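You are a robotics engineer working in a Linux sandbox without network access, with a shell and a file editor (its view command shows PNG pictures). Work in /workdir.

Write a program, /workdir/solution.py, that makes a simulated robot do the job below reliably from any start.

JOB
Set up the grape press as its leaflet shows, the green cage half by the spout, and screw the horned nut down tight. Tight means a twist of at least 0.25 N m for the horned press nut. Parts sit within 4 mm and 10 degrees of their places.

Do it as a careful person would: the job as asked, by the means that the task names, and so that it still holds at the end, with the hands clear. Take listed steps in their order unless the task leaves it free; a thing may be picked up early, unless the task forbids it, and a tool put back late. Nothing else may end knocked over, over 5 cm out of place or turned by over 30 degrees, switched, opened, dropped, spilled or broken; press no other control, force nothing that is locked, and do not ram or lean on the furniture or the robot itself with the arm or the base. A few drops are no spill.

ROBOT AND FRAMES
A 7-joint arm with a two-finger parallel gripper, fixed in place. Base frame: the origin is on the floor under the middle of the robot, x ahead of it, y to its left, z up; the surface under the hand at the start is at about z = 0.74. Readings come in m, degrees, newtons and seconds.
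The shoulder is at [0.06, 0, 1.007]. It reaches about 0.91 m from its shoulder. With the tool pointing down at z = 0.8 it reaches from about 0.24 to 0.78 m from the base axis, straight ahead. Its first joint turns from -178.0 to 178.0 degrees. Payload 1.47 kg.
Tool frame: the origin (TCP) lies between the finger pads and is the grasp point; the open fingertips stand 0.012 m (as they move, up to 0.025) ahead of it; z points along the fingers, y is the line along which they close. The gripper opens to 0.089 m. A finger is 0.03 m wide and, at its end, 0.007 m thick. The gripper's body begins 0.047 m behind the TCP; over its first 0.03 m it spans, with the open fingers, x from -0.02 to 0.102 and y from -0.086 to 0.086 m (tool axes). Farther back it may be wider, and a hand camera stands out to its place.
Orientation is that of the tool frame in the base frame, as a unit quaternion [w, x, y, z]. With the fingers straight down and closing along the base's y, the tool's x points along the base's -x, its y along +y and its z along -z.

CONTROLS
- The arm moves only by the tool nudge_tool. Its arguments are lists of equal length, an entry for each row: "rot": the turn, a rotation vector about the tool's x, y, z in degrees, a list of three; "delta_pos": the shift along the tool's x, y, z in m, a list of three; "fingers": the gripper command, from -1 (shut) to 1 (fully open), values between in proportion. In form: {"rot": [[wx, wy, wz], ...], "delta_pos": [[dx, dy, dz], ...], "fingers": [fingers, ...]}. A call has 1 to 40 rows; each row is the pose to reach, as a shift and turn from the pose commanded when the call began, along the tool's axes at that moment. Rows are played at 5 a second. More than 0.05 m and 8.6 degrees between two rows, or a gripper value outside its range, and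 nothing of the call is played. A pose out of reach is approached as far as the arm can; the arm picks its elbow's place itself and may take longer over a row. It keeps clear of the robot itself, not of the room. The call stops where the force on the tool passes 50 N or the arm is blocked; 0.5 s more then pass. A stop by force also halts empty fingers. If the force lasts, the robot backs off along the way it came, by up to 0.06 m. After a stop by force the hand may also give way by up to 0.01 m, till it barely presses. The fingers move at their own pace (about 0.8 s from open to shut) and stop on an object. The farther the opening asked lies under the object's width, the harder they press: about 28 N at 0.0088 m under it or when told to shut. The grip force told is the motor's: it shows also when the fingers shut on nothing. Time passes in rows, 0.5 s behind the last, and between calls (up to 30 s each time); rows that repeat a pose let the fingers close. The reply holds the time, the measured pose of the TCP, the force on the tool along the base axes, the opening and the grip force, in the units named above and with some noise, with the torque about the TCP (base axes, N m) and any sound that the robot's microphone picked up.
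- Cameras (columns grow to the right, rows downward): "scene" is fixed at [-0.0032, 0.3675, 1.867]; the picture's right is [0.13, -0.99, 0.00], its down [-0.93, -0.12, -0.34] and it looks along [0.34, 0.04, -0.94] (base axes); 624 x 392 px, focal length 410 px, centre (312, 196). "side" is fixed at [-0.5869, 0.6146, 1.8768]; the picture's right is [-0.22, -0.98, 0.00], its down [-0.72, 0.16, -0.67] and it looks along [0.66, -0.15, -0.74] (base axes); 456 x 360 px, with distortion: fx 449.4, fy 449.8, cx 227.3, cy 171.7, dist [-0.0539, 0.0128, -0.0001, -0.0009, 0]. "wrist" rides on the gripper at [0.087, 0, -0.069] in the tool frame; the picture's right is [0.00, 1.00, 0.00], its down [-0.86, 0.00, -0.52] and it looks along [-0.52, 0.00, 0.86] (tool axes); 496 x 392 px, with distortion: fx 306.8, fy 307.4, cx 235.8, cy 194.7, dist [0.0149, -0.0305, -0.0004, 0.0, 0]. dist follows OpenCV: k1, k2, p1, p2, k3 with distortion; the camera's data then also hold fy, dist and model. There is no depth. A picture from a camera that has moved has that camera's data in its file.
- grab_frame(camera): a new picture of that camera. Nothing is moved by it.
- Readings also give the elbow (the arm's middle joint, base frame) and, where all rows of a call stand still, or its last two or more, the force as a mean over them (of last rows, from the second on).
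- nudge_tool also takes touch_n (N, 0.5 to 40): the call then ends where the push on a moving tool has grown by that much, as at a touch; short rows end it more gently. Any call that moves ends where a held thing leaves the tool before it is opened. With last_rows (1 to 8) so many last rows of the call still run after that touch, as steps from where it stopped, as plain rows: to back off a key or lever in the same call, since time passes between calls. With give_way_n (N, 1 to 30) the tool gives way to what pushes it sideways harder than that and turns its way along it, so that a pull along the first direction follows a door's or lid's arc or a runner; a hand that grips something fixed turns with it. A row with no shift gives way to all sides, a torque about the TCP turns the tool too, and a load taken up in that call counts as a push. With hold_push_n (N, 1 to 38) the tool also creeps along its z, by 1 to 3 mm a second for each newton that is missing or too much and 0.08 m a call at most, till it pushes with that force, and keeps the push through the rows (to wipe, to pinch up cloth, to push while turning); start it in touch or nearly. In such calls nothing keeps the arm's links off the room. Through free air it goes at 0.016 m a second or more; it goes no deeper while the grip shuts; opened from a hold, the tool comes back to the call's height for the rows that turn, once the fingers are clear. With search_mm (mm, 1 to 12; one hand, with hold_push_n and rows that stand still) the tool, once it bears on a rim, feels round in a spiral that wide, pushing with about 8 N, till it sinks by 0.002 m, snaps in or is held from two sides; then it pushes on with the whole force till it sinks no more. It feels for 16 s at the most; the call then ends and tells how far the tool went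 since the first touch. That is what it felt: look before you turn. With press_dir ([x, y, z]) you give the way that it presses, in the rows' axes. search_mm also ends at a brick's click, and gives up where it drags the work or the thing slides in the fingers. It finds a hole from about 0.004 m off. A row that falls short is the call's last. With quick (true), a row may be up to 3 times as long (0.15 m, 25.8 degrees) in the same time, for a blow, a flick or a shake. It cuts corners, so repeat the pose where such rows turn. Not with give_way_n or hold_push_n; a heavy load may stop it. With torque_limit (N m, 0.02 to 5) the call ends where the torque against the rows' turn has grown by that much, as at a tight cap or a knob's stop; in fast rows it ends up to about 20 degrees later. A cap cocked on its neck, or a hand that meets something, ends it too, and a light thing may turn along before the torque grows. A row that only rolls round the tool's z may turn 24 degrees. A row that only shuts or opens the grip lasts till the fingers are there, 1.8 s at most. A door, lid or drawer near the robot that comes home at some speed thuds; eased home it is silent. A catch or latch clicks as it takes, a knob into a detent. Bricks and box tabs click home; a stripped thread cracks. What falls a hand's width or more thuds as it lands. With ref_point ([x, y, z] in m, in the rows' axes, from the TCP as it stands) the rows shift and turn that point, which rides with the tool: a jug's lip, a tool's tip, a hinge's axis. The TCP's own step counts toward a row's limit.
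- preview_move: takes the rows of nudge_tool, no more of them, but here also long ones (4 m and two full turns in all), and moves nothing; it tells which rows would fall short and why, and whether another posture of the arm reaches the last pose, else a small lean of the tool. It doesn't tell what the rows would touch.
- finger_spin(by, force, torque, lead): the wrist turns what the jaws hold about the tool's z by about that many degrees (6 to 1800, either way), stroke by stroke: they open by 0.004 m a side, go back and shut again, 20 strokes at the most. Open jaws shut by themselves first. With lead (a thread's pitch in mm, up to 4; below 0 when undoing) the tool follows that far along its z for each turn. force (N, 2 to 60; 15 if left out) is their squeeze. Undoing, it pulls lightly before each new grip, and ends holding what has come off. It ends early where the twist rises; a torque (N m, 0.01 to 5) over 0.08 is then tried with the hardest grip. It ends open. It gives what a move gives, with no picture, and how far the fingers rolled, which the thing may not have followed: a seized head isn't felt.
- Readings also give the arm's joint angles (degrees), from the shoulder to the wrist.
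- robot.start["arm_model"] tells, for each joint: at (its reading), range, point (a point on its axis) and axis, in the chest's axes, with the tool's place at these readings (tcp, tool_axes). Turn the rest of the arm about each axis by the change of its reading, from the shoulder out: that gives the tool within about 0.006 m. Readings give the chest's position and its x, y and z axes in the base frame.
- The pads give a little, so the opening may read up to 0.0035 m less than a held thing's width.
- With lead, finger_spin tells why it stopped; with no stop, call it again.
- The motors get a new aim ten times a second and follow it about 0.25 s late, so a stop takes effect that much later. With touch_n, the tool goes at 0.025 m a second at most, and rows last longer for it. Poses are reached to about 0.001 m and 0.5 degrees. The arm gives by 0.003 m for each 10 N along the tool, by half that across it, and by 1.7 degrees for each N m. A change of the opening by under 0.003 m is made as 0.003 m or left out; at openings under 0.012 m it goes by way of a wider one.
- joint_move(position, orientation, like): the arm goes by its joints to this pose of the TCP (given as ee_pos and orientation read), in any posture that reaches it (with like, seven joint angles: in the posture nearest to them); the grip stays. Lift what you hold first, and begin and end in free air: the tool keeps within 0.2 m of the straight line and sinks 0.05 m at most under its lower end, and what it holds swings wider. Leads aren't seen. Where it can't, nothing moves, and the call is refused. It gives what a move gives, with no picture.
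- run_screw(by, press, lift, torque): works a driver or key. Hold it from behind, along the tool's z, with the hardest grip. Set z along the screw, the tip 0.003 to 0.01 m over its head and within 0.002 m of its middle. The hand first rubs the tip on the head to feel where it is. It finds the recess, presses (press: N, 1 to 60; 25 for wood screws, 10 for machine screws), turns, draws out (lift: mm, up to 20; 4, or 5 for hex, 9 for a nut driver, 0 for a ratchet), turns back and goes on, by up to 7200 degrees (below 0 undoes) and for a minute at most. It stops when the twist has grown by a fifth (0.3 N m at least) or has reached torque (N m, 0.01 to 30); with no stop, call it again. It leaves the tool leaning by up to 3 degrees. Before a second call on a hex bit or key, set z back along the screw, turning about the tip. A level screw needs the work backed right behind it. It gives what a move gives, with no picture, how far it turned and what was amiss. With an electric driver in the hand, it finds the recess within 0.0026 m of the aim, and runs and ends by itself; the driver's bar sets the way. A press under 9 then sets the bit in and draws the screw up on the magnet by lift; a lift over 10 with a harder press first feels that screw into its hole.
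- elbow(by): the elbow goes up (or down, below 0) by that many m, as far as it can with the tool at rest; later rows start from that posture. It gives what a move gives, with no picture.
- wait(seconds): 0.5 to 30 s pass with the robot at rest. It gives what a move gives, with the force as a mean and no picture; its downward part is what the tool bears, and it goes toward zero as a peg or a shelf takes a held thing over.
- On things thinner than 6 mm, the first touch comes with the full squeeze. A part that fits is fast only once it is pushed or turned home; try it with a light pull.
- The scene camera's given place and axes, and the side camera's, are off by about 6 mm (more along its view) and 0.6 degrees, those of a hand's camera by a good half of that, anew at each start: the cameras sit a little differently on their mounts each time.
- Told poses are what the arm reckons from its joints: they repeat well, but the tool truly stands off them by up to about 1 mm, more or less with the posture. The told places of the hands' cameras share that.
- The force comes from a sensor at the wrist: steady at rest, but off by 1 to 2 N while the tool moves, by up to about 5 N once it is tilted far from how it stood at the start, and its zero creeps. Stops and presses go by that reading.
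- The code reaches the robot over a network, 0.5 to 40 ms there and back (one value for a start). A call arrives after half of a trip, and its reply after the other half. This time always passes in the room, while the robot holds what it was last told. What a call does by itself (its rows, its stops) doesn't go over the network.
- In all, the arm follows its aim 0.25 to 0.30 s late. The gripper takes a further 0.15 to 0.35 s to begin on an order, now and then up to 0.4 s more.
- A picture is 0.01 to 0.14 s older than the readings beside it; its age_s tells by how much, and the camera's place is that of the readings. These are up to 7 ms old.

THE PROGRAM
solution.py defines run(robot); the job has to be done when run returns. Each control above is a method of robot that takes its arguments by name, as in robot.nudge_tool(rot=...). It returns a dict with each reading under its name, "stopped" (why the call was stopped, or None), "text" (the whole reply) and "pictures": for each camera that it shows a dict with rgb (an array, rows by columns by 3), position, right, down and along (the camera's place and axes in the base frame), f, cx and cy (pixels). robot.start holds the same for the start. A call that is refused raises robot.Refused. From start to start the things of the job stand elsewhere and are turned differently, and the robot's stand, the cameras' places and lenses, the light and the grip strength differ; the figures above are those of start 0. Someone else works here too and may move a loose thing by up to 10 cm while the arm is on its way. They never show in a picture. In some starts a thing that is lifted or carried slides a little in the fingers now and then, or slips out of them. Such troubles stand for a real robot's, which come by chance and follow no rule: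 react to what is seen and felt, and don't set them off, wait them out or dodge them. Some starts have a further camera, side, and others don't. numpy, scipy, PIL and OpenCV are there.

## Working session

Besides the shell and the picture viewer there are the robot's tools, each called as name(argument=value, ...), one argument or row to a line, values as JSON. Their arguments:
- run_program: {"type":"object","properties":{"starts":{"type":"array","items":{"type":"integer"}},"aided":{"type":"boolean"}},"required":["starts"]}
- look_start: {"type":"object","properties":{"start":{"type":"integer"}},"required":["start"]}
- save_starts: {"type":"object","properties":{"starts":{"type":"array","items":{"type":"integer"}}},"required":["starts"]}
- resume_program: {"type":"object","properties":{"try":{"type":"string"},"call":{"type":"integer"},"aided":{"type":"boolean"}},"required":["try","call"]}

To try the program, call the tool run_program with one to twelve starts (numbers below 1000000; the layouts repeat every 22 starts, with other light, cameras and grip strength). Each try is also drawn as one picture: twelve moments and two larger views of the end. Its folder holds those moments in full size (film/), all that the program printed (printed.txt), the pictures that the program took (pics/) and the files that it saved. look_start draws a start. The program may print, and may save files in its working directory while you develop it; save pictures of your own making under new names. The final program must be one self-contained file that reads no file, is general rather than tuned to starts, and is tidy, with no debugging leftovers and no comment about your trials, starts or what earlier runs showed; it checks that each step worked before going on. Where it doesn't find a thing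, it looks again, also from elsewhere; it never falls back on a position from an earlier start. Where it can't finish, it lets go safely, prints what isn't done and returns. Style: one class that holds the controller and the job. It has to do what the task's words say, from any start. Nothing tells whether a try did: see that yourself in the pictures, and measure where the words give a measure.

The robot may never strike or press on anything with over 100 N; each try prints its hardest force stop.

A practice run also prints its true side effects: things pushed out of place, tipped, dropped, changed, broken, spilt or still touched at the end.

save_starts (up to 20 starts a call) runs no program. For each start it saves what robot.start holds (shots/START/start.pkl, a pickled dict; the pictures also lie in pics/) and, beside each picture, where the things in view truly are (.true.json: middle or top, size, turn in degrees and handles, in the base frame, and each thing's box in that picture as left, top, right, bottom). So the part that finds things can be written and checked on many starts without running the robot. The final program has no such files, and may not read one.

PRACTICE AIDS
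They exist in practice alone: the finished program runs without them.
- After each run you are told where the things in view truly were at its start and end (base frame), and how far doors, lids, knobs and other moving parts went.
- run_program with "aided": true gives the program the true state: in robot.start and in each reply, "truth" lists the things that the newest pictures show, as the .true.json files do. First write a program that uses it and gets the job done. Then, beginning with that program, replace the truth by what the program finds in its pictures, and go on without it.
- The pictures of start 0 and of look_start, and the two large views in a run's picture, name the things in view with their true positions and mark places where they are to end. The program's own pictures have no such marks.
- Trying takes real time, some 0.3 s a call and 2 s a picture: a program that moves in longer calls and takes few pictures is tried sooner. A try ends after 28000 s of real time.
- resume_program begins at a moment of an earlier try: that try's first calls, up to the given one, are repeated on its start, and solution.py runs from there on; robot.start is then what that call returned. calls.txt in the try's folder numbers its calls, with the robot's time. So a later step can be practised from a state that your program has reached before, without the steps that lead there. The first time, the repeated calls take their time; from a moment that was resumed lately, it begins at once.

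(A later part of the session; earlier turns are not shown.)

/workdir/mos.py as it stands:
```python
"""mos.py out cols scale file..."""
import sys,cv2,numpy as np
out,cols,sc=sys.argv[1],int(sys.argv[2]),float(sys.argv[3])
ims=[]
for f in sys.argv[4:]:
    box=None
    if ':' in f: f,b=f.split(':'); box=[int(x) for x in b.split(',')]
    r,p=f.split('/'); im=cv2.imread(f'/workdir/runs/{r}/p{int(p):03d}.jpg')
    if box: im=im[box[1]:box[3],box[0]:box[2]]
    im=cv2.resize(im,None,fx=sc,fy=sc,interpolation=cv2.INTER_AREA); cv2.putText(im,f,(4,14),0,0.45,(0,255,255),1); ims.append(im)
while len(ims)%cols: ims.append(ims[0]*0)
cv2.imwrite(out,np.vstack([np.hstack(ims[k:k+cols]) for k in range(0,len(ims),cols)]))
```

run_program(
  starts=[61,62,63,64,65,66,67,68,69,70,71,72],
)

```text
start 61: the program ran to its end; ended at 1803 s after 895 calls; force stops 0; side effects: none; picture: runs/047_start61/film.png
truly, at the start (base frame, m): black-banded cage half middle [0.275, 0.651, 0.781], turned -44.0 degrees; green-banded cage half middle [0.127, 0.605, 0.781], turned -39.0 degrees; half-moon board middle [0.551, 0.384, 0.756], turned -37.0 degrees; half-moon board middle [0.773, 0.315, 0.756], turned -35.0 degrees; press block middle [0.419, 0.254, 0.752], turned 45.0 degrees; press block middle [0.483, 0.25, 0.752], turned 43.0 degrees; press block middle [0.506, 0.209, 0.752], turned 46.0 degrees; press block middle [0.559, 0.174, 0.752], turned 56.0 degrees; press block middle [0.66, 0.193, 0.752], turned 35.0 degrees; press block middle [0.712, 0.17, 0.752], turned 39.0 degrees; spindle sleeve middle [0.301, 0.265, 0.77], turned -29.0 degrees; red pressure plate middle [0.081, 0.479, 0.75], turned -27.0 degrees; brass thrust ring middle [0.2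, 0.327, 0.744], turned -48.0 degrees; cage pin middle [0.428, 0.144, 0.779], turned -45.0 degrees; cage pin middle [0.459, 0.114, 0.779], turned -45.0 degrees; brass spout strainer middle [0.495, 0.078, 0.775], turned 45.0 degrees
truly, at the end (base frame, m): black-banded cage half middle [0.401, 0.471, 0.817], turned 135.0 degrees; green-banded cage half middle [0.35, 0.419, 0.817], turned -45.0 degrees; half-moon board middle [0.4, 0.471, 0.792], turned -45.0 degrees; half-moon board middle [0.351, 0.421, 0.792], turned 136.0 degrees; press block middle [0.396, 0.427, 0.802], turned -140.0 degrees; press block middle [0.395, 0.465, 0.826], turned -48.0 degrees; press block middle [0.355, 0.429, 0.826], turned 133.0 degrees; press block middle [0.357, 0.466, 0.802], turned 49.0 degrees; press block middle [0.358, 0.467, 0.85], turned -140.0 degrees; press block middle [0.394, 0.426, 0.85], turned 41.0 degrees; spindle sleeve middle [0.375, 0.445, 0.806], turned 76.0 degrees; red pressure plate middle [0.375, 0.446, 0.871], turned -50.0 degrees; brass thrust ring middle [0.376, 0.446, 0.886], turned 6.0 degrees; cage pin middle [0.444, 0.378, 0.833], turned -180.0 degrees; cage pin middle [0.307, 0.513, 0.833], turned 45.0 degrees; brass spout strainer middle [0.291, 0.362, 0.795], turned -45.0 degrees
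The press is set up and tight.

start 62: the program ran to its end; ended at 590 s after 264 calls; force stops 0; side effects: none; picture: runs/047_start62/film.png
truly, at the start (base frame, m): black-banded cage half middle [0.235, 0.694, 0.781], turned -54.0 degrees; green-banded cage half middle [0.172, 0.556, 0.781], turned -48.0 degrees; half-moon board middle [0.535, 0.398, 0.756], turned -61.0 degrees; half-moon board middle [0.7, 0.236, 0.756], turned -44.0 degrees; press block middle [0.359, 0.267, 0.752], turned 47.0 degrees; press block middle [0.485, 0.259, 0.752], turned 51.0 degrees; press block middle [0.508, 0.203, 0.752], turned 51.0 degrees; press block middle [0.576, 0.19, 0.752], turned 48.0 degrees; press block middle [0.58, 0.124, 0.752], turned 41.0 degrees; press block middle [0.581, 0.049, 0.752], turned 58.0 degrees; spindle sleeve middle [0.25, 0.247, 0.77], turned -50.0 degrees; red pressure plate middle [0.058, 0.469, 0.75], turned -42.0 degrees; brass thrust ring middle [0.135, 0.416, 0.744], turned -34.0 degrees; cage pin middle [0.428, 0.144, 0.779], turned -45.0 degrees; cage pin middle [0.459, 0.114, 0.779], turned -45.0 degrees; brass spout strainer middle [0.495, 0.078, 0.775], turned 45.0 degrees
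truly, at the end (base frame, m): black-banded cage half middle [0.235, 0.694, 0.781], turned -54.0 degrees; green-banded cage half middle [0.172, 0.556, 0.781], turned -48.0 degrees; half-moon board middle [0.535, 0.398, 0.756], turned -61.0 degrees; half-moon board middle [0.7, 0.236, 0.756], turned -44.0 degrees; press block middle [0.359, 0.267, 0.752], turned 47.0 degrees; press block middle [0.485, 0.259, 0.752], turned 51.0 degrees; press block middle [0.508, 0.203, 0.752], turned 51.0 degrees; press block middle [0.576, 0.19, 0.752], turned 48.0 degrees; press block middle [0.58, 0.124, 0.752], turned 41.0 degrees; press block middle [0.581, 0.049, 0.752], turned 58.0 degrees; spindle sleeve middle [0.375, 0.446, 0.806], turned 34.0 degrees; red pressure plate middle [0.058, 0.469, 0.75], turned -42.0 degrees; brass thrust ring middle [0.135, 0.416, 0.744], turned -34.0 degrees; cage pin middle [0.428, 0.144, 0.779], turned -45.0 degrees; cage pin middle [0.459, 0.114, 0.779], turned -45.0 degrees; brass spout strainer middle [0.291, 0.363, 0.796], turned -45.0 degrees
gave up 1: the sleeve on the spindle was not found

start 63: the program ran to its end; ended at 1600 s after 814 calls; force stops 0; side effects: none; picture: runs/047_start63/film.png
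truly, at the start (base frame, m): black-banded cage half middle [0.223, 0.734, 0.781], turned -36.0 degrees; green-banded cage half middle [0.126, 0.627, 0.781], turned -43.0 degrees; half-moon board middle [0.53, 0.39, 0.756], turned -42.0 degrees; half-moon board middle [0.754, 0.277, 0.756], turned -43.0 degrees; press block middle [0.429, 0.297, 0.752], turned 40.0 degrees; press block middle [0.495, 0.27, 0.752], turned 57.0 degrees; press block middle [0.55, 0.242, 0.752], turned 37.0 degrees; press block middle [0.549, 0.163, 0.752], turned 40.0 degrees; press block middle [0.627, 0.176, 0.752], turned 45.0 degrees; press block middle [0.686, 0.106, 0.752], turned 79.0 degrees; spindle sleeve middle [0.349, 0.233, 0.77], turned -11.0 degrees; red pressure plate middle [0.128, 0.487, 0.75], turned -46.0 degrees; brass thrust ring middle [0.22, 0.41, 0.744], turned -49.0 degrees; cage pin middle [0.428, 0.144, 0.779], turned -45.0 degrees; cage pin middle [0.459, 0.114, 0.779], turned -45.0 degrees; brass spout strainer middle [0.495, 0.078, 0.775], turned 45.0 degrees
truly, at the end (base frame, m): black-banded cage half middle [0.4, 0.473, 0.817], turned 135.0 degrees; green-banded cage half middle [0.349, 0.419, 0.817], turned -45.0 degrees; half-moon board middle [0.4, 0.47, 0.792], turned -45.0 degrees; half-moon board middle [0.35, 0.421, 0.792], turned 135.0 degrees; press block middle [0.395, 0.426, 0.802], turned 40.0 degrees; press block middle [0.356, 0.465, 0.802], turned 50.0 degrees; press block middle [0.393, 0.465, 0.826], turned 136.0 degrees; press block middle [0.357, 0.426, 0.826], turned -44.0 degrees; press block middle [0.357, 0.464, 0.85], turned 46.0 degrees; press block middle [0.395, 0.426, 0.85], turned 46.0 degrees; spindle sleeve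 middle [0.375, 0.446, 0.806], turned 64.0 degrees; red pressure plate middle [0.375, 0.445, 0.872], turned 136.0 degrees; brass thrust ring middle [0.375, 0.445, 0.886], turned -138.0 degrees; cage pin middle [0.443, 0.378, 0.833], turned -180.0 degrees; cage pin middle [0.306, 0.514, 0.833], turned 60.0 degrees; brass spout strainer middle [0.29, 0.362, 0.796], turned 135.0 degrees
The press is set up and tight.

start 64: the program ran to its end; ended at 1628 s after 813 calls; force stops 0; side effects: none; picture: runs/047_start64/film.png
truly, at the start (base frame, m): black-banded cage half middle [0.284, 0.734, 0.781], turned -51.0 degrees; green-banded cage half middle [0.174, 0.573, 0.781], turned -42.0 degrees; half-moon board middle [0.531, 0.387, 0.756], turned -52.0 degrees; half-moon board middle [0.66, 0.254, 0.756], turned -48.0 degrees; press block middle [0.327, 0.283, 0.752], turned 48.0 degrees; press block middle [0.475, 0.239, 0.752], turned 37.0 degrees; press block middle [0.51, 0.194, 0.752], turned 53.0 degrees; press block middle [0.57, 0.178, 0.752], turned 45.0 degrees; press block middle [0.612, 0.142, 0.752], turned 38.0 degrees; press block middle [0.703, 0.152, 0.752], turned 47.0 degrees; spindle sleeve middle [0.381, 0.209, 0.77], turned -40.0 degrees; red pressure plate middle [0.098, 0.472, 0.75], turned -18.0 degrees; brass thrust ring middle [0.159, 0.351, 0.744], turned -53.0 degrees; cage pin middle [0.428, 0.144, 0.779], turned -45.0 degrees; cage pin middle [0.459, 0.114, 0.779], turned -45.0 degrees; brass spout strainer middle [0.495, 0.078, 0.775], turned 45.0 degrees
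truly, at the end (base frame, m): black-banded cage half middle [0.4, 0.472, 0.817], turned 135.0 degrees; green-banded cage half middle [0.349, 0.419, 0.817], turned -45.0 degrees; half-moon board middle [0.399, 0.47, 0.792], turned -44.0 degrees; half-moon board middle [0.35, 0.421, 0.792], turned 135.0 degrees; press block middle [0.356, 0.466, 0.802], turned 50.0 degrees; press block middle [0.395, 0.426, 0.802], turned -140.0 degrees; press block middle [0.394, 0.465, 0.826], turned 135.0 degrees; press block middle [0.355, 0.428, 0.826], turned 135.0 degrees; press block middle [0.358, 0.465, 0.85], turned -136.0 degrees; press block middle [0.395, 0.428, 0.85], turned 44.0 degrees; spindle sleeve middle [0.375, 0.446, 0.806], turned 50.0 degrees; red pressure plate middle [0.376, 0.445, 0.872], turned -46.0 degrees; brass thrust ring middle [0.376, 0.446, 0.886], turned -40.0 degrees; cage pin middle [0.442, 0.377, 0.833], turned -180.0 degrees; cage pin middle [0.306, 0.514, 0.833], turned 45.0 degrees; brass spout strainer middle [0.292, 0.363, 0.795], turned -45.0 degrees
The press is set up and tight.

start 65: the program ran to its end; ended at 1614 s after 839 calls; force stops 0; side effects: none; picture: runs/047_start65/film.png
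truly, at the start (base frame, m): black-banded cage half middle [0.288, 0.754, 0.781], turned -56.0 degrees; green-banded cage half middle [0.196, 0.634, 0.781], turned -53.0 degrees; half-moon board middle [0.586, 0.372, 0.756], turned -51.0 degrees; half-moon board middle [0.724, 0.206, 0.756], turned -37.0 degrees; press block middle [0.428, 0.285, 0.752], turned 49.0 degrees; press block middle [0.467, 0.24, 0.752], turned 26.0 degrees; press block middle [0.533, 0.214, 0.752], turned 40.0 degrees; press block middle [0.551, 0.151, 0.752], turned 47.0 degrees; press block middle [0.619, 0.14, 0.752], turned 46.0 degrees; press block middle [0.599, 0.039, 0.752], turned 36.0 degrees; spindle sleeve middle [0.342, 0.3, 0.77], turned -63.0 degrees; red pressure plate middle [0.129, 0.491, 0.75], turned -30.0 degrees; brass thrust ring middle [0.192, 0.374, 0.744], turned -62.0 degrees; cage pin middle [0.428, 0.144, 0.779], turned -45.0 degrees; cage pin middle [0.459, 0.114, 0.779], turned -45.0 degrees; brass spout strainer middle [0.495, 0.078, 0.775], turned 45.0 degrees
truly, at the end (base frame, m): black-banded cage half middle [0.401, 0.472, 0.817], turned 135.0 degrees; green-banded cage half middle [0.349, 0.42, 0.817], turned -45.0 degrees; half-moon board middle [0.399, 0.471, 0.792], turned -45.0 degrees; half-moon board middle [0.35, 0.421, 0.792], turned 134.0 degrees; press block middle [0.396, 0.425, 0.802], turned 40.0 degrees; press block middle [0.356, 0.466, 0.802], turned 50.0 degrees; press block middle [0.393, 0.464, 0.826], turned 135.0 degrees; press block middle [0.356, 0.427, 0.826], turned 135.0 degrees; press block middle [0.355, 0.464, 0.85], turned 44.0 degrees; press block middle [0.394, 0.427, 0.85], turned 45.0 degrees; spindle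 sleeve middle [0.375, 0.446, 0.806], turned 27.0 degrees; red pressure plate middle [0.375, 0.445, 0.872], turned 135.0 degrees; brass thrust ring middle [0.375, 0.444, 0.886], turned -153.0 degrees; cage pin middle [0.443, 0.377, 0.833], turned 180.0 degrees; cage pin middle [0.308, 0.513, 0.833], turned -135.0 degrees; brass spout strainer middle [0.292, 0.363, 0.795], turned 135.0 degrees
The press is set up and tight.

start 66: the program ran to its end; ended at 2061 s after 1019 calls; force stops 0; side effects: none; picture: runs/047_start66/film.png
truly, at the start (base frame, m): black-banded cage half middle [0.285, 0.693, 0.781], turned -76.0 degrees; green-banded cage half middle [0.151, 0.603, 0.781], turned -45.0 degrees; half-moon board middle [0.539, 0.393, 0.756], turned -65.0 degrees; half-moon board middle [0.719, 0.216, 0.756], turned -58.0 degrees; press block middle [0.436, 0.305, 0.752], turned 73.0 degrees; press block middle [0.489, 0.25, 0.752], turned 43.0 degrees; press block middle [0.544, 0.226, 0.752], turned 39.0 degrees; press block middle [0.564, 0.179, 0.752], turned 48.0 degrees; press block middle [0.606, 0.136, 0.752], turned 39.0 degrees; press block middle [0.666, 0.088, 0.752], turned 68.0 degrees; spindle sleeve middle [0.263, 0.254, 0.77], turned -52.0 degrees; red pressure plate middle [0.11, 0.519, 0.75], turned -48.0 degrees; brass thrust ring middle [0.198, 0.416, 0.744], turned -34.0 degrees; cage pin middle [0.428, 0.144, 0.779], turned -45.0 degrees; cage pin middle [0.459, 0.114, 0.779], turned -45.0 degrees; brass spout strainer middle [0.495, 0.078, 0.775], turned 45.0 degrees
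truly, at the end (base frame, m): black-banded cage half middle [0.401, 0.471, 0.817], turned 135.0 degrees; green-banded cage half middle [0.35, 0.419, 0.817], turned -45.0 degrees; half-moon board middle [0.4, 0.47, 0.792], turned -45.0 degrees; half-moon board middle [0.351, 0.421, 0.792], turned 135.0 degrees; press block middle [0.396, 0.426, 0.802], turned -140.0 degrees; press block middle [0.356, 0.466, 0.802], turned 49.0 degrees; press block middle [0.395, 0.465, 0.826], turned -47.0 degrees; press block middle [0.354, 0.428, 0.826], turned 133.0 degrees; press block middle [0.356, 0.466, 0.85], turned 42.0 degrees; press block middle [0.394, 0.426, 0.85], turned 42.0 degrees; spindle sleeve middle [0.375, 0.446, 0.806], turned 26.0 degrees; red pressure plate middle [0.376, 0.447, 0.871], turned -49.0 degrees; brass thrust ring middle [0.376, 0.446, 0.886], turned -43.0 degrees; cage pin middle [0.443, 0.377, 0.833], turned -176.0 degrees; cage pin middle [0.308, 0.513, 0.833], turned -52.0 degrees; brass spout strainer middle [0.29, 0.362, 0.795], turned -45.0 degrees
The press is set up and tight.

start 67: the program ran to its end; ended at 1694 s after 864 calls; force stops 0; side effects: none; picture: runs/047_start67/film.png
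truly, at the start (base frame, m): black-banded cage half middle [0.27, 0.638, 0.781], turned -44.0 degrees; green-banded cage half middle [0.151, 0.603, 0.781], turned -45.0 degrees; half-moon board middle [0.552, 0.379, 0.756], turned -10.0 degrees; half-moon board middle [0.704, 0.241, 0.756], turned -37.0 degrees; press block middle [0.414, 0.315, 0.752], turned 40.0 degrees; press block middle [0.463, 0.271, 0.752], turned 36.0 degrees; press block middle [0.51, 0.207, 0.752], turned 37.0 degrees; press block middle [0.587, 0.201, 0.752], turned 55.0 degrees; press block middle [0.626, 0.161, 0.752], turned 38.0 degrees; press block middle [0.635, 0.048, 0.752], turned 47.0 degrees; spindle sleeve middle [0.335, 0.222, 0.77], turned -33.0 degrees; red pressure plate middle [0.115, 0.5, 0.75], turned -65.0 degrees; brass thrust ring middle [0.227, 0.448, 0.744], turned -74.0 degrees; cage pin middle [0.428, 0.144, 0.779], turned -45.0 degrees; cage pin middle [0.459, 0.114, 0.779], turned -45.0 degrees; brass spout strainer middle [0.495, 0.078, 0.775], turned 45.0 degrees
truly, at the end (base frame, m): black-banded cage half middle [0.4, 0.472, 0.817], turned 135.0 degrees; green-banded cage half middle [0.349, 0.42, 0.817], turned -45.0 degrees; half-moon board middle [0.4, 0.47, 0.792], turned -45.0 degrees; half-moon board middle [0.351, 0.42, 0.792], turned 134.0 degrees; press block middle [0.396, 0.425, 0.85], turned 51.0 degrees; press block middle [0.395, 0.426, 0.802], turned 40.0 degrees; press block middle [0.357, 0.466, 0.802], turned 50.0 degrees; press block middle [0.393, 0.466, 0.826], turned 136.0 degrees; press block middle [0.356, 0.427, 0.826], turned -45.0 degrees; press block middle [0.358, 0.464, 0.85], turned 46.0 degrees; spindle sleeve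 middle [0.375, 0.446, 0.806], turned -78.0 degrees; red pressure plate middle [0.375, 0.445, 0.872], turned 136.0 degrees; brass thrust ring middle [0.375, 0.445, 0.886], turned 166.0 degrees; cage pin middle [0.443, 0.378, 0.833], turned -180.0 degrees; cage pin middle [0.306, 0.514, 0.833], turned 90.0 degrees; brass spout strainer middle [0.291, 0.363, 0.795], turned 135.0 degrees
The press is set up and tight.

start 68: the program ran to its end; ended at 1970 s after 984 calls; force stops 0; side effects: none; picture: runs/047_start68/film.png
truly, at the start (base frame, m): black-banded cage half middle [0.309, 0.763, 0.781], turned -73.0 degrees; green-banded cage half middle [0.157, 0.641, 0.781], turned -56.0 degrees; half-moon board middle [0.535, 0.421, 0.756], turned -38.0 degrees; half-moon board middle [0.697, 0.213, 0.756], turned -56.0 degrees; press block middle [0.424, 0.3, 0.752], turned 59.0 degrees; press block middle [0.477, 0.244, 0.752], turned 43.0 degrees; press block middle [0.552, 0.235, 0.752], turned 49.0 degrees; press block middle [0.572, 0.179, 0.752], turned 51.0 degrees; press block middle [0.592, 0.124, 0.752], turned 55.0 degrees; press block middle [0.616, 0.04, 0.752], turned 39.0 degrees; spindle sleeve middle [0.295, 0.22, 0.77], turned -67.0 degrees; red pressure plate middle [0.113, 0.505, 0.75], turned -54.0 degrees; brass thrust ring middle [0.222, 0.399, 0.744], turned -75.0 degrees; cage pin middle [0.428, 0.144, 0.779], turned -45.0 degrees; cage pin middle [0.459, 0.114, 0.779], turned -45.0 degrees; brass spout strainer middle [0.495, 0.078, 0.775], turned 45.0 degrees
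truly, at the end (base frame, m): black-banded cage half middle [0.401, 0.472, 0.817], turned 135.0 degrees; green-banded cage half middle [0.349, 0.42, 0.817], turned -45.0 degrees; half-moon board middle [0.4, 0.47, 0.792], turned -45.0 degrees; half-moon board middle [0.351, 0.421, 0.792], turned 134.0 degrees; press block middle [0.395, 0.426, 0.802], turned -140.0 degrees; press block middle [0.357, 0.466, 0.802], turned 48.0 degrees; press block middle [0.394, 0.465, 0.826], turned 132.0 degrees; press block middle [0.354, 0.429, 0.826], turned 133.0 degrees; press block middle [0.356, 0.465, 0.85], turned 41.0 degrees; press block middle [0.394, 0.427, 0.85], turned 42.0 degrees; spindle sleeve middle [0.375, 0.446, 0.806], turned -127.0 degrees; red pressure plate middle [0.375, 0.447, 0.871], turned -49.0 degrees; brass thrust ring middle [0.376, 0.446, 0.886], turned -169.0 degrees; cage pin middle [0.443, 0.378, 0.833], turned -180.0 degrees; cage pin middle [0.306, 0.514, 0.833], turned 45.0 degrees; brass spout strainer middle [0.291, 0.363, 0.795], turned 135.0 degrees
The press is set up and tight.

start 69: the program ran to its end; ended at 1666 s after 834 calls; force stops 0; side effects: none; picture: runs/047_start69/film.png
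truly, at the start (base frame, m): black-banded cage half middle [0.216, 0.715, 0.781], turned -34.0 degrees; green-banded cage half middle [0.178, 0.548, 0.781], turned -52.0 degrees; half-moon board middle [0.534, 0.42, 0.756], turned -60.0 degrees; half-moon board middle [0.713, 0.317, 0.756], turned -25.0 degrees; press block middle [0.432, 0.317, 0.752], turned 50.0 degrees; press block middle [0.443, 0.252, 0.752], turned 33.0 degrees; press block middle [0.537, 0.258, 0.752], turned 38.0 degrees; press block middle [0.549, 0.171, 0.752], turned 34.0 degrees; press block middle [0.584, 0.122, 0.752], turned 43.0 degrees; press block middle [0.637, 0.067, 0.752], turned 46.0 degrees; spindle sleeve middle [0.348, 0.214, 0.77], turned -61.0 degrees; red pressure plate middle [0.096, 0.461, 0.75], turned -54.0 degrees; brass thrust ring middle [0.227, 0.316, 0.744], turned -51.0 degrees; cage pin middle [0.428, 0.144, 0.779], turned -45.0 degrees; cage pin middle [0.459, 0.114, 0.779], turned -45.0 degrees; brass spout strainer middle [0.495, 0.078, 0.775], turned 45.0 degrees
truly, at the end (base frame, m): black-banded cage half middle [0.401, 0.471, 0.817], turned 135.0 degrees; green-banded cage half middle [0.348, 0.42, 0.817], turned -45.0 degrees; half-moon board middle [0.4, 0.47, 0.792], turned -45.0 degrees; half-moon board middle [0.351, 0.422, 0.792], turned 135.0 degrees; press block middle [0.356, 0.466, 0.802], turned -130.0 degrees; press block middle [0.395, 0.426, 0.802], turned 39.0 degrees; press block middle [0.394, 0.464, 0.826], turned 133.0 degrees; press block middle [0.355, 0.428, 0.826], turned -46.0 degrees; press block middle [0.356, 0.465, 0.85], turned 43.0 degrees; press block middle [0.393, 0.425, 0.85], turned 42.0 degrees; spindle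 sleeve middle [0.375, 0.446, 0.806], turned -61.0 degrees; red pressure plate middle [0.374, 0.445, 0.871], turned 132.0 degrees; brass thrust ring middle [0.375, 0.446, 0.886], turned 157.0 degrees; cage pin middle [0.443, 0.377, 0.833], turned 180.0 degrees; cage pin middle [0.306, 0.513, 0.833], turned 30.0 degrees; brass spout strainer middle [0.291, 0.361, 0.796], turned -45.0 degrees
The press is set up and tight.

start 70: the program ran to its end; ended at 1925 s after 963 calls; force stops 0; side effects: none; picture: runs/047_start70/film.png
truly, at the start (base frame, m): black-banded cage half middle [0.211, 0.709, 0.781], turned -48.0 degrees; green-banded cage half middle [0.149, 0.586, 0.781], turned -40.0 degrees; half-moon board middle [0.586, 0.363, 0.756], turned -34.0 degrees; half-moon board middle [0.72, 0.196, 0.756], turned -59.0 degrees; press block middle [0.421, 0.312, 0.752], turned 66.0 degrees; press block middle [0.474, 0.25, 0.752], turned 27.0 degrees; press block middle [0.549, 0.223, 0.752], turned 45.0 degrees; press block middle [0.564, 0.179, 0.752], turned 48.0 degrees; press block middle [0.593, 0.13, 0.752], turned 61.0 degrees; press block middle [0.596, 0.021, 0.752], turned 50.0 degrees; spindle sleeve middle [0.356, 0.253, 0.77], turned -57.0 degrees; red pressure plate middle [0.062, 0.473, 0.75], turned -50.0 degrees; brass thrust ring middle [0.204, 0.321, 0.744], turned -13.0 degrees; cage pin middle [0.428, 0.144, 0.779], turned -45.0 degrees; cage pin middle [0.459, 0.114, 0.779], turned -45.0 degrees; brass spout strainer middle [0.495, 0.078, 0.775], turned 45.0 degrees
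truly, at the end (base frame, m): black-banded cage half middle [0.401, 0.472, 0.817], turned 135.0 degrees; green-banded cage half middle [0.348, 0.42, 0.817], turned -45.0 degrees; half-moon board middle [0.399, 0.47, 0.792], turned -45.0 degrees; half-moon board middle [0.351, 0.421, 0.792], turned 135.0 degrees; press block middle [0.396, 0.425, 0.802], turned -139.0 degrees; press block middle [0.357, 0.466, 0.802], turned 51.0 degrees; press block middle [0.395, 0.426, 0.85], turned 46.0 degrees; press block middle [0.357, 0.464, 0.85], turned -134.0 degrees; press block middle [0.393, 0.465, 0.826], turned -44.0 degrees; press block middle [0.356, 0.426, 0.826], turned 136.0 degrees; spindle sleeve middle [0.375, 0.446, 0.806], turned -57.0 degrees; red pressure plate middle [0.375, 0.445, 0.872], turned 136.0 degrees; brass thrust ring middle [0.375, 0.445, 0.886], turned 19.0 degrees; cage pin middle [0.307, 0.515, 0.833], turned -31.0 degrees; cage pin middle [0.443, 0.378, 0.833], turned 164.0 degrees; brass spout strainer middle [0.291, 0.363, 0.795], turned 135.0 degrees
The press is set up and tight.

start 71: the program ran to its end; ended at 1839 s after 898 calls; force stops 0; side effects: none; picture: runs/047_start71/film.png
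truly, at the start (base frame, m): black-banded cage half middle [0.19, 0.761, 0.781], turned -26.0 degrees; green-banded cage half middle [0.05, 0.703, 0.781], turned -43.0 degrees; half-moon board middle [0.47, 0.476, 0.756], turned -46.0 degrees; half-moon board middle [0.623, 0.273, 0.756], turned -37.0 degrees; press block middle [0.317, 0.314, 0.752], turned 63.0 degrees; press block middle [0.409, 0.308, 0.752], turned 45.0 degrees; press block middle [0.455, 0.29, 0.752], turned 46.0 degrees; press block middle [0.471, 0.235, 0.752], turned 36.0 degrees; press block middle [0.513, 0.193, 0.752], turned 40.0 degrees; press block middle [0.594, 0.144, 0.752], turned 47.0 degrees; spindle sleeve middle [0.279, 0.395, 0.77], turned -11.0 degrees; red pressure plate middle [0.003, 0.542, 0.75], turned -47.0 degrees; brass thrust ring middle [0.18, 0.508, 0.744], turned -57.0 degrees; cage pin middle [0.358, 0.215, 0.779], turned -45.0 degrees; cage pin middle [0.388, 0.185, 0.779], turned -45.0 degrees; brass spout strainer middle [0.424, 0.148, 0.775], turned 45.0 degrees
truly, at the end (base frame, m): black-banded cage half middle [0.33, 0.543, 0.817], turned 135.0 degrees; green-banded cage half middle [0.278, 0.49, 0.817], turned -45.0 degrees; half-moon board middle [0.329, 0.54, 0.792], turned -46.0 degrees; half-moon board middle [0.28, 0.491, 0.792], turned 135.0 degrees; press block middle [0.326, 0.497, 0.802], turned 40.0 degrees; press block middle [0.323, 0.537, 0.826], turned 133.0 degrees; press block middle [0.284, 0.499, 0.826], turned 134.0 degrees; press block middle [0.285, 0.538, 0.802], turned 49.0 degrees; press block middle [0.286, 0.537, 0.85], turned 43.0 degrees; press block middle [0.323, 0.498, 0.85], turned 43.0 degrees; spindle sleeve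 middle [0.305, 0.515, 0.806], turned 93.0 degrees; red pressure plate middle [0.304, 0.518, 0.871], turned -47.0 degrees; brass thrust ring middle [0.304, 0.517, 0.886], turned -30.0 degrees; cage pin middle [0.372, 0.449, 0.833], turned 180.0 degrees; cage pin middle [0.236, 0.585, 0.833], turned 0.0 degrees; brass spout strainer middle [0.221, 0.433, 0.795], turned -45.0 degrees
The press is set up and tight.

start 72: the program ran to its end; ended at 1720 s after 877 calls; force stops 0; side effects: none; picture: runs/047_start72/film.png
truly, at the start (base frame, m): black-banded cage half middle [0.305, 0.705, 0.781], turned -36.0 degrees; green-banded cage half middle [0.212, 0.608, 0.781], turned -41.0 degrees; half-moon board middle [0.546, 0.397, 0.756], turned -26.0 degrees; half-moon board middle [0.685, 0.222, 0.756], turned -52.0 degrees; press block middle [0.385, 0.246, 0.752], turned 51.0 degrees; press block middle [0.493, 0.255, 0.752], turned 36.0 degrees; press block middle [0.519, 0.21, 0.752], turned 47.0 degrees; press block middle [0.545, 0.159, 0.752], turned 49.0 degrees; press block middle [0.6, 0.128, 0.752], turned 50.0 degrees; press block middle [0.624, 0.079, 0.752], turned 50.0 degrees; spindle sleeve middle [0.278, 0.223, 0.77], turned -34.0 degrees; red pressure plate middle [0.106, 0.519, 0.75], turned -43.0 degrees; brass thrust ring middle [0.213, 0.386, 0.744], turned -54.0 degrees; cage pin middle [0.428, 0.144, 0.779], turned -45.0 degrees; cage pin middle [0.459, 0.114, 0.779], turned -45.0 degrees; brass spout strainer middle [0.495, 0.078, 0.775], turned 45.0 degrees
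truly, at the end (base frame, m): black-banded cage half middle [0.401, 0.472, 0.817], turned 135.0 degrees; green-banded cage half middle [0.349, 0.42, 0.817], turned -45.0 degrees; half-moon board middle [0.401, 0.469, 0.792], turned -46.0 degrees; half-moon board middle [0.35, 0.421, 0.792], turned 135.0 degrees; press block middle [0.396, 0.425, 0.802], turned 40.0 degrees; press block middle [0.395, 0.465, 0.826], turned 132.0 degrees; press block middle [0.357, 0.466, 0.802], turned -132.0 degrees; press block middle [0.355, 0.429, 0.826], turned 132.0 degrees; press block middle [0.358, 0.466, 0.85], turned 41.0 degrees; press block middle [0.394, 0.426, 0.85], turned 42.0 degrees; spindle sleeve middle [0.375, 0.444, 0.806], turned 56.0 degrees; red pressure plate middle [0.375, 0.447, 0.871], turned -49.0 degrees; brass thrust ring middle [0.376, 0.446, 0.886], turned -134.0 degrees; cage pin middle [0.443, 0.378, 0.833], turned -180.0 degrees; cage pin middle [0.307, 0.514, 0.833], turned -44.0 degrees; brass spout strainer middle [0.291, 0.361, 0.796], turned -45.0 degrees
The press is set up and tight.
```

```bash
cd /workdir; python3 sm.py 047
```

```text
047_start61 last step 17 
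  s3 staged:board @143 p32 grasp: fingers closed to 0 mm on board now board[-207 451 0|-171] todo 14; staged:board
047_start62 last step 1 
  s1 @75 p23 put: sleeve slipped out of fingers missing ['sleeve'] now todo 16 sleeve; @183 p49 plan: sleeve on spindle was not found missing ['sleeve'] now todo 16 sleeve; @264 p75 plan: sleeve on spindle was not found GAVE UP 1;
047_start63 last step 17 
  s1 catch1
047_start64 last step 17
047_start65 last step 17
047_start66 last step 17 
  s10 @365 p73 inspect: black does not show in fingers as it should now black[-138 -215 0|-41] todo 7; 
  s14 @541 p103 carry: plate slipped out of fingers now plate[230 -99 0|-87] todo 3; @596 p116 grasp: plate is not where it was now plate[224 -99 19|92 0 -179] todo 3; staged:plate @629 p129 fit_in: plate did not stay as it was put now plate[166 -236 0|-59] todo 3;
047_start67 last step 17 
  s10 @371 p74 grasp: fingers closed to 0 mm on black now black[-191 -187 0|7] todo 7; 
  s16 catch1
047_start68 last step 17 
  s2 where 1 strainer [115 0 36|180] -> [114 -2 36|-179 1 -1]; @113 p32 fit_in: a seated part does not show in its place where 4 strainer [115 0 36|180] -> [114 0 36|-180]; check strays strainer[114 0 36|-180]; now strainer[114 0 36|-180] todo 15; 
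  s0 catch1 @162 p37 grasp: hand did not get to its place (stopped in row 6: force on t check strays strainer[118 0 36|180 -1 -1]; now strainer[118 0 36|180 -1 -1] todo 15; catch1 @199 p46 grasp: hand did not get to its place (stopped in row 7: force on t check strays strainer[114 0 36|179]; now todo 15; catch1 @236 p55 grasp: hand did not get to its place (stopped in row 6: force on t check strays strainer[115 0 36|179]; now todo 15;
047_start69 last step 17
047_start70 last step 17 
  s5 slide5/1 
  s10 slide4/0 
  s12 @432 p85 carry: pin slipped out of fingers now pin[105 190 3|-150 86 0] todo 5; 
  s13 staged:pin @541 p106 carry: pin slipped out of fingers now pin[142 11 3|84 86 0] todo 4;
047_start71 last step 17 
  s1 catch1 
  s10 staged:black 
  s15 staged:ring 
  s17 @670 p134 take_nut: nut does not show on spindle now todo 0;
047_start72 last step 17 
  s3 @148 p33 grasp: fingers closed to 0 mm on board now board[-30 452 0|174] todo 14; 
  s15 where 1 board [0 0 35|-179] -> [0 0 35|-150]; @572 p112 fit_in: a seated part does not show in its place now todo 1;
```

```bash
cd /workdir; grep -v "^  pic\|^  way\|took" runs/047_start62/log.txt | sed -n '/=== step 1/,$p' | cut -c1-200 | head -50; python3 mos.py v/m.jpg 3 0.5 047_start62/22 047_start62/23 047_start62/24 047_start62/25 047_start62/26 047_start62/27
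```

```text
=== step 1 after call 75
> fit_in sleeve on the spindle
> plan sleeve on the spindle
  plan sleeve [229.1 52.5 0.0|135.1 0.0 0.0] lean 28 app None pads [ 0.  0. 50.] [ 0. 28.] tcp 62.3 open 38 cost 3.4 seat [0.0 0.0 36.2|-135.0 0.0 0.0]
> grasp 
  refit sleeve 0.78 n97 [ 0.63  0.52 -0.04  0.    0.    0.  ] -> [228.3 52.6 -0.0|135.1 0.0 0.0]
  85 nudge4 t194.2 [220.3 60.4 62.0|135.4 28.1 -179.8] F[-0.5, -0.1, 0.7] w24.0 
  grasp sleeve 0.65 n67 [-0.97 -0.06  0.21 -0.07 -0.09 -0.  ]
> lift
> put sleeve on the spindle 
  fits [ 0.87 ] press 0.86 n400 [-0.05  0.03 -0.1   0.    0.    0.  ] inhand [-1.1 -0.  -0.  -0.   0.5 -0. ] -> held [0.1 -0.4 213.9|-135.1 -0.4 0.0]
  fits [ 0.89 ] press 0.86 n434 [ 0.06  0.26 -0.18  0.    0.    0.  ] inhand [-1.1 -0.  -0.  -0.   0.5 -0. ] -> held [-0.2 -0.0 193.8|-135.1 -0.4 0.0]
! put: the sleeve slipped out of the fingers
! fit_in: the sleeve slipped out of the fingers
=== step r after call 100
> recover
> let_go
  relocate 4 black [-113.4 -269.2 0.0|-9.1 0.0 0.0] -> [-113.7 -269.4 -0.2|-9.2 0.0 0.0] 0.65 n818
  hunt sleeve 0.39 (0.85; next 0.24) at [-1.0 -0.7 35.1|15.8 0.3 -0.0] pics 27 centre [-0. -0.]
  hunt sleeve 0.45 (0.86; next 0.30) at [-1.0 -0.8 35.0|31.1 0.4 -0.0] pics 31 centre [-1. -1.]
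> survey 
  relocate 16 green [28.3 -219.8 0.0|-2.8 0.0 0.0] -> [28.3 -219.7 0.2|-2.7 0.0 0.0] 0.64 n4170
  relocate 16 black [-113.7 -269.4 0.0|-9.2 0.0 0.0] -> [-113.4 -269.1 0.2|-9.1 0.0 0.0] 0.65 n3412
  relocate 22 green [28.3 -219.7 0.0|-2.7 0.0 0.0] -> [28.3 -219.7 0.3|-2.7 0.0 0.0] 0.63 n4547
  relocate 22 black [-113.4 -269.1 0.0|-9.1 0.0 0.0] -> [-113.4 -269.0 0.2|-9.1 0.0 0.0] 0.63 n4429
  hunt sleeve 0.45 (0.86; next 0.29) at [-1.0 -0.8 35.0|29.8 0.4 0.0] pics 45 centre [-0. -0.]
  hunt sleeve 0.25 (0.84; next 0.07) at [-1.4 0.4 34.2|-59.0 2.0 0.0] pics 45 centre [ 120. -330.]
  hunt sleeve -0.06 (0.13; next -0.08) at [45.2 -367.8 0.8|-160.2 3.5 0.0] pics 45 centre [ -70. -330.]
  hunt sleeve 0.42 (0.85; next 0.22) at [-1.0 -0.5 36.5|15.1 0.2 -0.0] pics 45 centre [ -90. -170.]
  hunt sleeve 0.52 (0.82; next 0.14) at [-0.8 -0.6 36.0|-105.0 0.0 0.0] pics 45 centre [130. -90.]
  hunt sleeve 0.41 (0.82; next 0.16) at [-1.0 -0.5 35.3|-21.5 0.4 0.0] pics 45 centre [140. 110.]
  hunt sleeve 0.29 (0.80; next 0.07) at [-0.9 -0.5 35.4|-48.9 0.2 0.0] pics 45 centre [-20. 190.]
  hunt sleeve 0.18 (0.87; next 0.01) at [-0.7 -2.1 34.6|96.3 0.8 -0.0] pics 45 centre [-50. 350.]
  hunt sleeve 0.08 (0.35; next 0.05) at [70.3 397.7 22.2|-4.3 89.4 -0.0] pics 45 centre [130. 330.]
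  hunt sleeve 0.34 (0.53; next 0.30) at [-1.0 0.0 3.7|-79.2 1.7 0.0] pics 49 centre [-1. -1.]
    press [0.0 0.0 0.0|0.0 0.0 0.0] 
    leaflet [0.0 0.0 0.0|0.0 0.0 0.0] 
    green [28.3 -219.7 0.0|-2.7 0.0 0.0] 
    black [-113.4 -269.0 0.0|-9.1 0.0 0.0] 
    board [-47.6 378.6 0.0|-178.6 0.0 0.0] 
    board [-47.0 137.6 0.0|164.5 0.0 0.0] 
    block [137.4 115.3 0.0|-177.7 0.0 0.0] 
    block [134.2 427.1 0.0|-166.7 0.0 0.0] 
    block [77.2 265.4 0.0|-174.2 0.0 0.0] 
    block [53.5 209.7 0.0|-173.4 0.0 0.0] 
    block [38.3 323.1 0.0|-176.6 0.0 0.0] 
    block [81.7 372.8 0.0|175.8 0.0 0.0] 
    rack [174.7 299.2 0.0|-89.8 0.0 0.0] 
    plate [207.5 -240.8 0.0|-86.6 0.0 0.0] 
    nut [175.1 -391.3 0.0|-64.6 0.0 0.0] 
```

View /workdir/v/m.jpg

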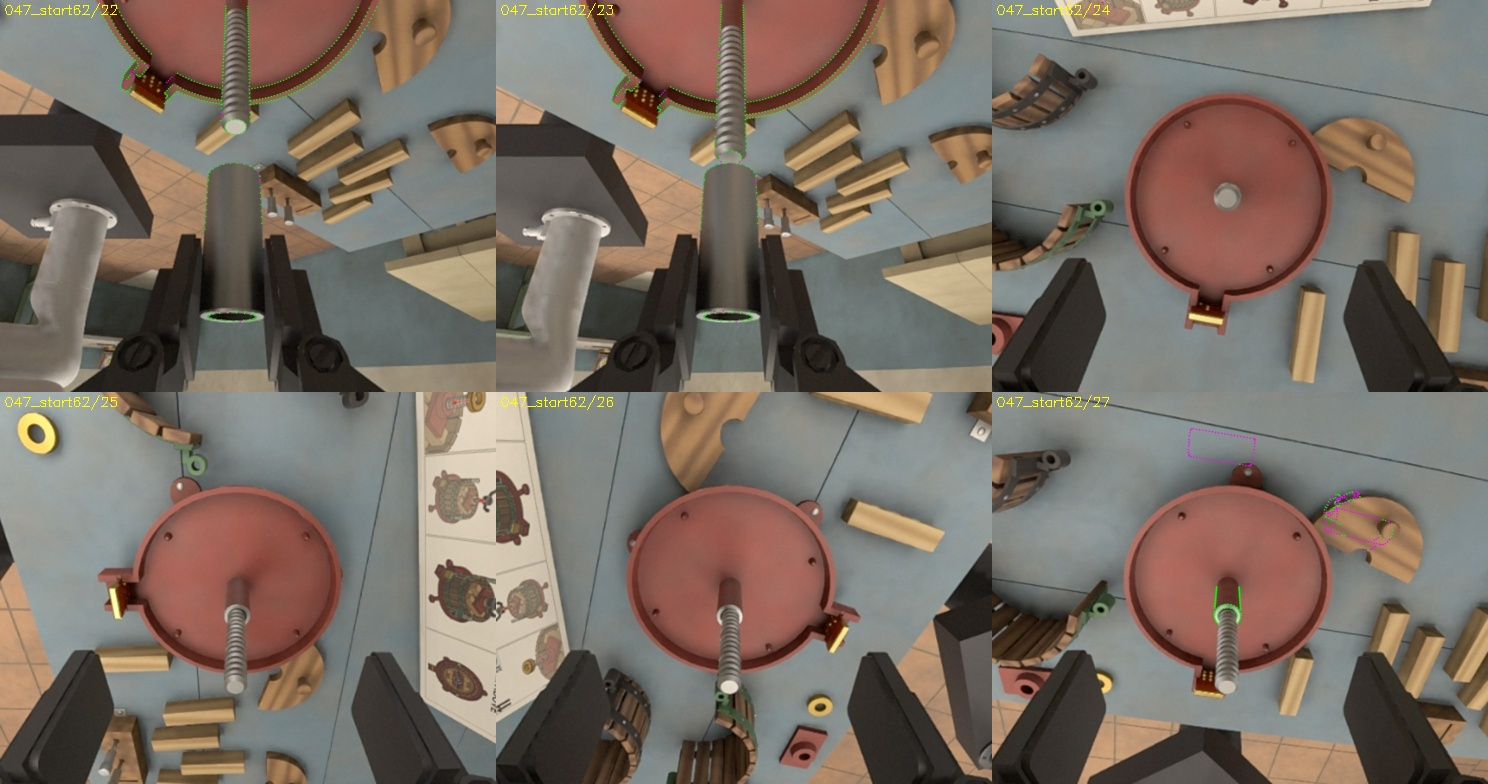

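```bash
cd /workdir && grep -n "strainer\|pic " runs/047_start68/log.txt | sed -n '18,70p' | cut -c1-150 | grep -B1 strainer | grep -v "^--" | head -40; grep -h "refit strainer" runs/04[1257]_*/log.txt | grep "\[1[12][0-9]\.[0-9] " | sed 's/.*strainer //; s/\[.*->//' | awk '{printf "%s %s %s; ", $1,$2,$3}'; echo; sed -n '/=== step 17/,$p' runs/047_start71/log.txt | grep -v "took\|^    " | cut -c1-170 | head -60
```

```text
43:  plan strainer [175.0 345.5 16.0|-89.6 0.0 0.0] lean 0 app None pads [ 0.  0. 33.] [90.  0.] tcp 42.9 open 22 cost 4.1 seat [118.1 -0.0 36.2|180.0
45:  pic 15
46:  refit strainer 0.47 n82 [-0.84  0.45 -0.    0.16  0.01 -0.23] -> [175.3 344.6 16.0|-89.8 -0.1 -0.1]
48:  pic 16
49:  grasp strainer 0.58 n52 [ 0.25 -0.03  0.    0.02  0.01  0.03]
51:> put strainer in the spout 
61:  pic 20
62:  refit strainer 0.46 n72 [ 0.68  2.23 -0.01 -0.95  0.04 -0.07] -> [115.5 -0.6 36.2|180.0 0.7 -0.6]
108:  pic 32
110:# where 1 strainer [115.5 -0.6 36.2|180.0 0.7 -0.6] -> [114.3 -2.3 36.1|-179.8 1.3 -1.1]
118:  pic 36
123:# where 4 strainer [115.5 -0.6 36.2|180.0 0.7 -0.6] -> [114.5 -0.0 36.1|-180.0 0.8 -0.6]
124:# check strays strainer[114.5 -0.0 36.1|-180.0 0.8 -0.6]
125:# now strainer[114.5 -0.0 36.1|-180.0 0.8 -0.6] todo 15
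128:> fit_in strainer in the spout
129:> plan strainer in the spout
130:  plan strainer [114.5 -0.0 36.1|-180.0 0.8 -0.6] lean 1 app None pads [ 0.  0. 33.] [90.  0.] tcp 42.9 open 13.0 cost 5.2 seat [118.1 -0.0 36.2|1
132:  pic 37
133:  refit strainer 0.42 n82 [-1.16 -0.12 -0.01 -0.22 -0.35 -0.82] -> [115.4 -0.8 36.1|179.2 0.7 -1.0]
147:  pic 45
148:  relocate 8 strainer [115.4 -0.8 36.1|179.2 0.7 -1.0] -> [118.0 0.9 36.1|180.0 -3.7 -1.0] 0.62 n634
157:# check strays strainer[118.0 0.9 36.1|180.0 -1.5 -1.0]
159:# now strainer[118.0 0.9 36.1|180.0 -1.5 -1.0] todo 15
162:> fit_in strainer in the spout
163:> plan strainer in the spout
164:  plan strainer [118.0 0.9 36.1|180.0 -1.5 -1.0] lean 1 app None pads [ 0.  0. 33.] [-90.   0.] tcp 42.9 open 13.0 cost 5.3 seat [118.1 -0.0 36.2|
166:  pic 46
167:  refit strainer 0.73 n81 [-0.19 -0.79 -0.03 -0.16  0.04  0.72] -> [118.7 1.3 36.1|-179.3 -1.4 -1.1]
0.81 n72 [116.8; 0.00 n0 [116.8; 0.76 n82 [117.8; 0.50 n26 [118.9; 0.51 n22 [118.6; 0.00 n0 [117.8; 0.00 n0 [117.8; 0.77 n81 [117.7; 0.50 n243 [117.9; 0.76 n71 [116.3; 0.59 n70 [119.4; 0.00 n0 [119.4; 0.78 n81 [118.9; 0.75 n82 [118.0; 0.69 n82 [118.7; 0.65 n72 [117.1; 0.68 n72 [116.3; 0.67 n113 [110.1; 0.76 n127 [110.0; 0.77 n81 [117.3; 0.84 n81 [117.2; 0.00 n4 [117.2; 0.73 n82 [118.7; 0.73 n81 [116.4; 0.70 n70 [119.4; 0.52 n24 [119.2; 0.69 n82 [118.9; 0.82 n81 [117.2; 0.00 n0 [117.2; 0.59 n81 [119.7; 0.74 n82 [118.3; 0.77 n75 [116.6; 0.74 n82 [119.5; 0.00 n0 [119.5; 0.54 n261 [118.9; 0.77 n81 [118.2; 0.73 n70 [115.8; 0.00 n0 [115.8; 0.81 n82 [117.8; 0.75 n81 [117.9; 0.71 n81 [119.9; 0.83 n81 [116.9; 0.70 n81 [118.7; 0.75 n81 [118.3; 0.69 n81 [116.7; 0.74 n81 [117.2; 0.63 n72 [116.7; 0.74 n82 [118.5; 0.79 n81 [117.2; 0.66 n81 [119.6; 0.75 n81 [117.6; 0.74 n81 [116.7; 0.72 n71 [119.8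; 0.77 n81 [118.1; 0.46 n72 [115.5; 0.42 n82 [115.4; 0.73 n81 [118.7; 0.79 n81 [115.5; 0.79 n81 [115.5; 0.71 n82 [117.4; 0.75 n82 [119.5; 0.73 n81 [118.1; 0.73 n81 [118.0; 0.65 n82 [119.3; 
=== step 17 after call 670
> screw_down
  pic 121
  678 nudge4 t1423.1 [-0.1 -0.1 189.5|-179.8 0.2 179.8] F[-0.4, 0.4, -0.8] w38.0 
  nut [-0.1 0.2 162.8|-179.9 0.0 0.0] [0.82 0.59 0.46 0.49 0.49 0.45 0.47]
  679 nudge20 t1427.7 [0.1 0.4 188.8|40.4 -0.2 -180.0] F[-1.7, -5.2, 5.2] w38.0 hold_push_n=4 torque_limit=0.35 
  turn 140 7 [0.1 0.4 188.8|40.4 -0.2 -180.0] [-1.7, -5.2, 5.2] [-0.06, 0.0, 0.04] 155.6 None
  pic 122
  687 nudge4 t1443.4 [-0.6 -0.4 188.7|-139.2 -0.2 -179.9] F[-1.7, 0.0, -0.1] w38.0 
  nut [-0.2 0.3 162.1|-139.5 0.0 0.0] [0.69 0.62 0.47 0.46 0.44 0.42 0.47]
  688 nudge26 t1449.2 [0.6 0.5 187.8|41.4 0.2 -179.9] F[-3.1, -1.2, 3.9] w38.0 hold_push_n=4 torque_limit=0.35 
  turn 179 7 [0.6 0.5 187.8|41.4 0.2 -179.9] [-3.1, -1.2, 3.9] [-0.06, -0.01, 0.04] 154.6 None
  pic 123
  696 nudge4 t1464.7 [-0.5 -0.1 187.5|-138.6 0.2 180.0] F[-0.5, 0.0, -0.6] w38.0 
  nut [-0.1 -0.1 161.1|-138.8 0.0 0.0] [0.67 0.62 0.47 0.48 0.44 0.43 0.52]
  697 nudge26 t1470.5 [0.4 0.4 186.6|42.1 0.1 -179.9] F[-1.3, -2.7, 4.5] w38.0 hold_push_n=4 torque_limit=0.35 
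  turn 179 7 [0.4 0.4 186.6|42.1 0.1 -179.9] [-1.3, -2.7, 4.5] [-0.06, -0.08, 0.05] 154.1 None
  pic 124
  705 nudge4 t1485.8 [-0.2 0.4 186.1|-138.6 0.2 -179.7] F[-0.6, 0.3, -0.1] w38.0 
  nut [-0.2 0.2 160.1|-138.2 0.0 0.0] [0.68 0.59 0.44 0.45 0.43 0.44 0.46]
  706 nudge26 t1491.6 [0.0 -0.1 185.4|42.1 0.3 -179.7] F[-0.8, -1.5, 4.3] w38.0 hold_push_n=4 torque_limit=0.35 
  turn 179 7 [0.0 -0.1 185.4|42.1 0.3 -179.7] [-0.8, -1.5, 4.3] [-0.08, -0.03, 0.04] 154.4 None
  pic 125
  714 nudge4 t1507.2 [-0.1 -0.1 185.6|-137.6 0.1 179.8] F[-0.2, 0.0, -0.4] w38.0 
  nut [-0.1 0.1 159.5|-137.6 0.0 0.0] [0.68 0.59 0.46 0.47 0.39 0.42 0.46]
  715 nudge26 t1513.0 [0.3 0.5 184.7|42.6 -0.2 -180.0] F[-1.2, -1.8, 4.4] w38.0 hold_push_n=4 torque_limit=0.35 
  turn 180 7 [0.3 0.5 184.7|42.6 -0.2 -180.0] [-1.2, -1.8, 4.4] [-0.09, 0.0, 0.05] 153.8 None
  pic 126
  723 nudge4 t1528.2 [-0.1 -0.1 185.4|-137.4 -0.0 179.7] F[-0.3, 0.1, -0.5] w38.0 
  nut [-0.2 0.1 158.3|-137.2 0.0 0.0] [0.66 0.62 0.48 0.45 0.42 0.43 0.47]
  724 nudge26 t1534.0 [0.4 0.5 184.1|42.7 0.0 -179.8] F[-0.3, -2.3, 4.3] w38.0 hold_push_n=4 torque_limit=0.35 
  turn 180 7 [0.4 0.5 184.1|42.7 0.0 -179.8] [-0.3, -2.3, 4.3] [-0.08, 0.06, 0.04] 153.8 None
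  pic 127
  732 nudge4 t1549.7 [-0.4 0.2 183.6|-137.0 -0.1 -179.9] F[-0.4, 0.0, -0.7] w38.0 
  nut [0.1 0.2 157.2|-137.1 0.0 0.0] [0.65 0.59 0.42 0.42 0.4  0.45 0.47]
  turn 181 7 [0.5 0.7 182.5|42.4 0.4 -179.9] [0.0, 1.1, 2.7] [-0.03, 0.0, 0.05] 154.0 None
  pic 128
  741 nudge4 t1571.0 [0.3 0.4 182.7|-137.6 0.2 180.0] F[-0.1, 0.0, -0.7] w38.0 
  nut [0.1 0.2 155.9|-137.8 0.0 0.0] [0.71 0.52 0.38 0.38 0.36 0.34 0.41]
  742 nudge26 t1576.8 [0.0 0.2 182.0|42.5 0.2 179.9] F[-1.5, -1.1, 3.6] w38.0 hold_push_n=4 torque_limit=0.35 
  turn 180 7 [0.0 0.2 182.0|42.5 0.2 179.9] [-1.5, -1.1, 3.6] [-0.06, 0.03, 0.05] 153.8 None
  pic 129
  750 nudge4 t1591.9 [0.4 0.7 182.2|-137.5 0.3 179.8] F[-0.3, 0.0, -0.8] w38.0 
  nut [0.1 0.0 155.2|-137.6 0.0 0.0] [0.68 0.57 0.4  0.4  0.39 0.38 0.42]
  751 nudge26 t1597.7 [-0.6 -0.5 181.3|42.9 -0.3 -180.0] F[-1.1, -2.6, 3.3] w38.0 hold_push_n=4 torque_limit=0.35 
  turn 180 7 [-0.6 -0.5 181.3|42.9 -0.3 -180.0] [-1.1, -2.6, 3.3] [-0.06, -0.01, 0.04] 153.8 None
  pic 130
  759 nudge4 t1613.2 [0.1 0.6 180.3|-137.1 -0.1 -179.9] F[-0.2, -0.1, -0.3] w38.0 
  nut [-0.1 0.3 154.2|-137.2 0.0 0.0] [0.68 0.52 0.41 0.41 0.37 0.39 0.41]
  760 nudge26 t1619.0 [-0.1 -0.1 179.3|42.5 -0.1 -179.6] F[-1.2, -1.6, 4.0] w38.0 hold_push_n=4 torque_limit=0.35 
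  turn 181 7 [-0.1 -0.1 179.3|42.5 -0.1 -179.6] [-1.2, -1.6, 4.0] [-0.14, 0.02, 0.01] 154.2 None
  pic 131
  768 nudge4 t1634.5 [0.5 0.7 180.0|-137.8 0.1 179.8] F[-0.2, 0.2, -0.6] w38.0 
  nut [0.0 0.4 153.3|-137.5 0.0 0.0] [0.66 0.51 0.39 0.4  0.35 0.37 0.41]
  769 nudge26 t1640.3 [-0.2 -0.3 179.1|42.7 -0.2 -179.7] F[-0.8, -2.0, 3.6] w38.0 hold_push_n=4 torque_limit=0.35 
  turn 180 7 [-0.2 -0.3 179.1|42.7 -0.2 -179.7] [-0.8, -2.0, 3.6] [-0.08, 0.02, 0.05] 153.9 None
  pic 132
  777 nudge4 t1655.8 [0.4 0.6 178.5|-137.3 0.1 -179.9] F[-0.4, 0.1, -1.1] w38.0 
  nut [-0.0 0.2 152.2|-137.1 0.0 0.0] [0.65 0.5  0.41 0.39 0.36 0.34 0.41]
  778 nudge40 t1664.4 [0.3 -0.2 178.0|124.2 -0.2 -179.9] F[-1.6, -3.4, 4.9] w38.0 hold_push_n=4 torque_limit=0.35 
```

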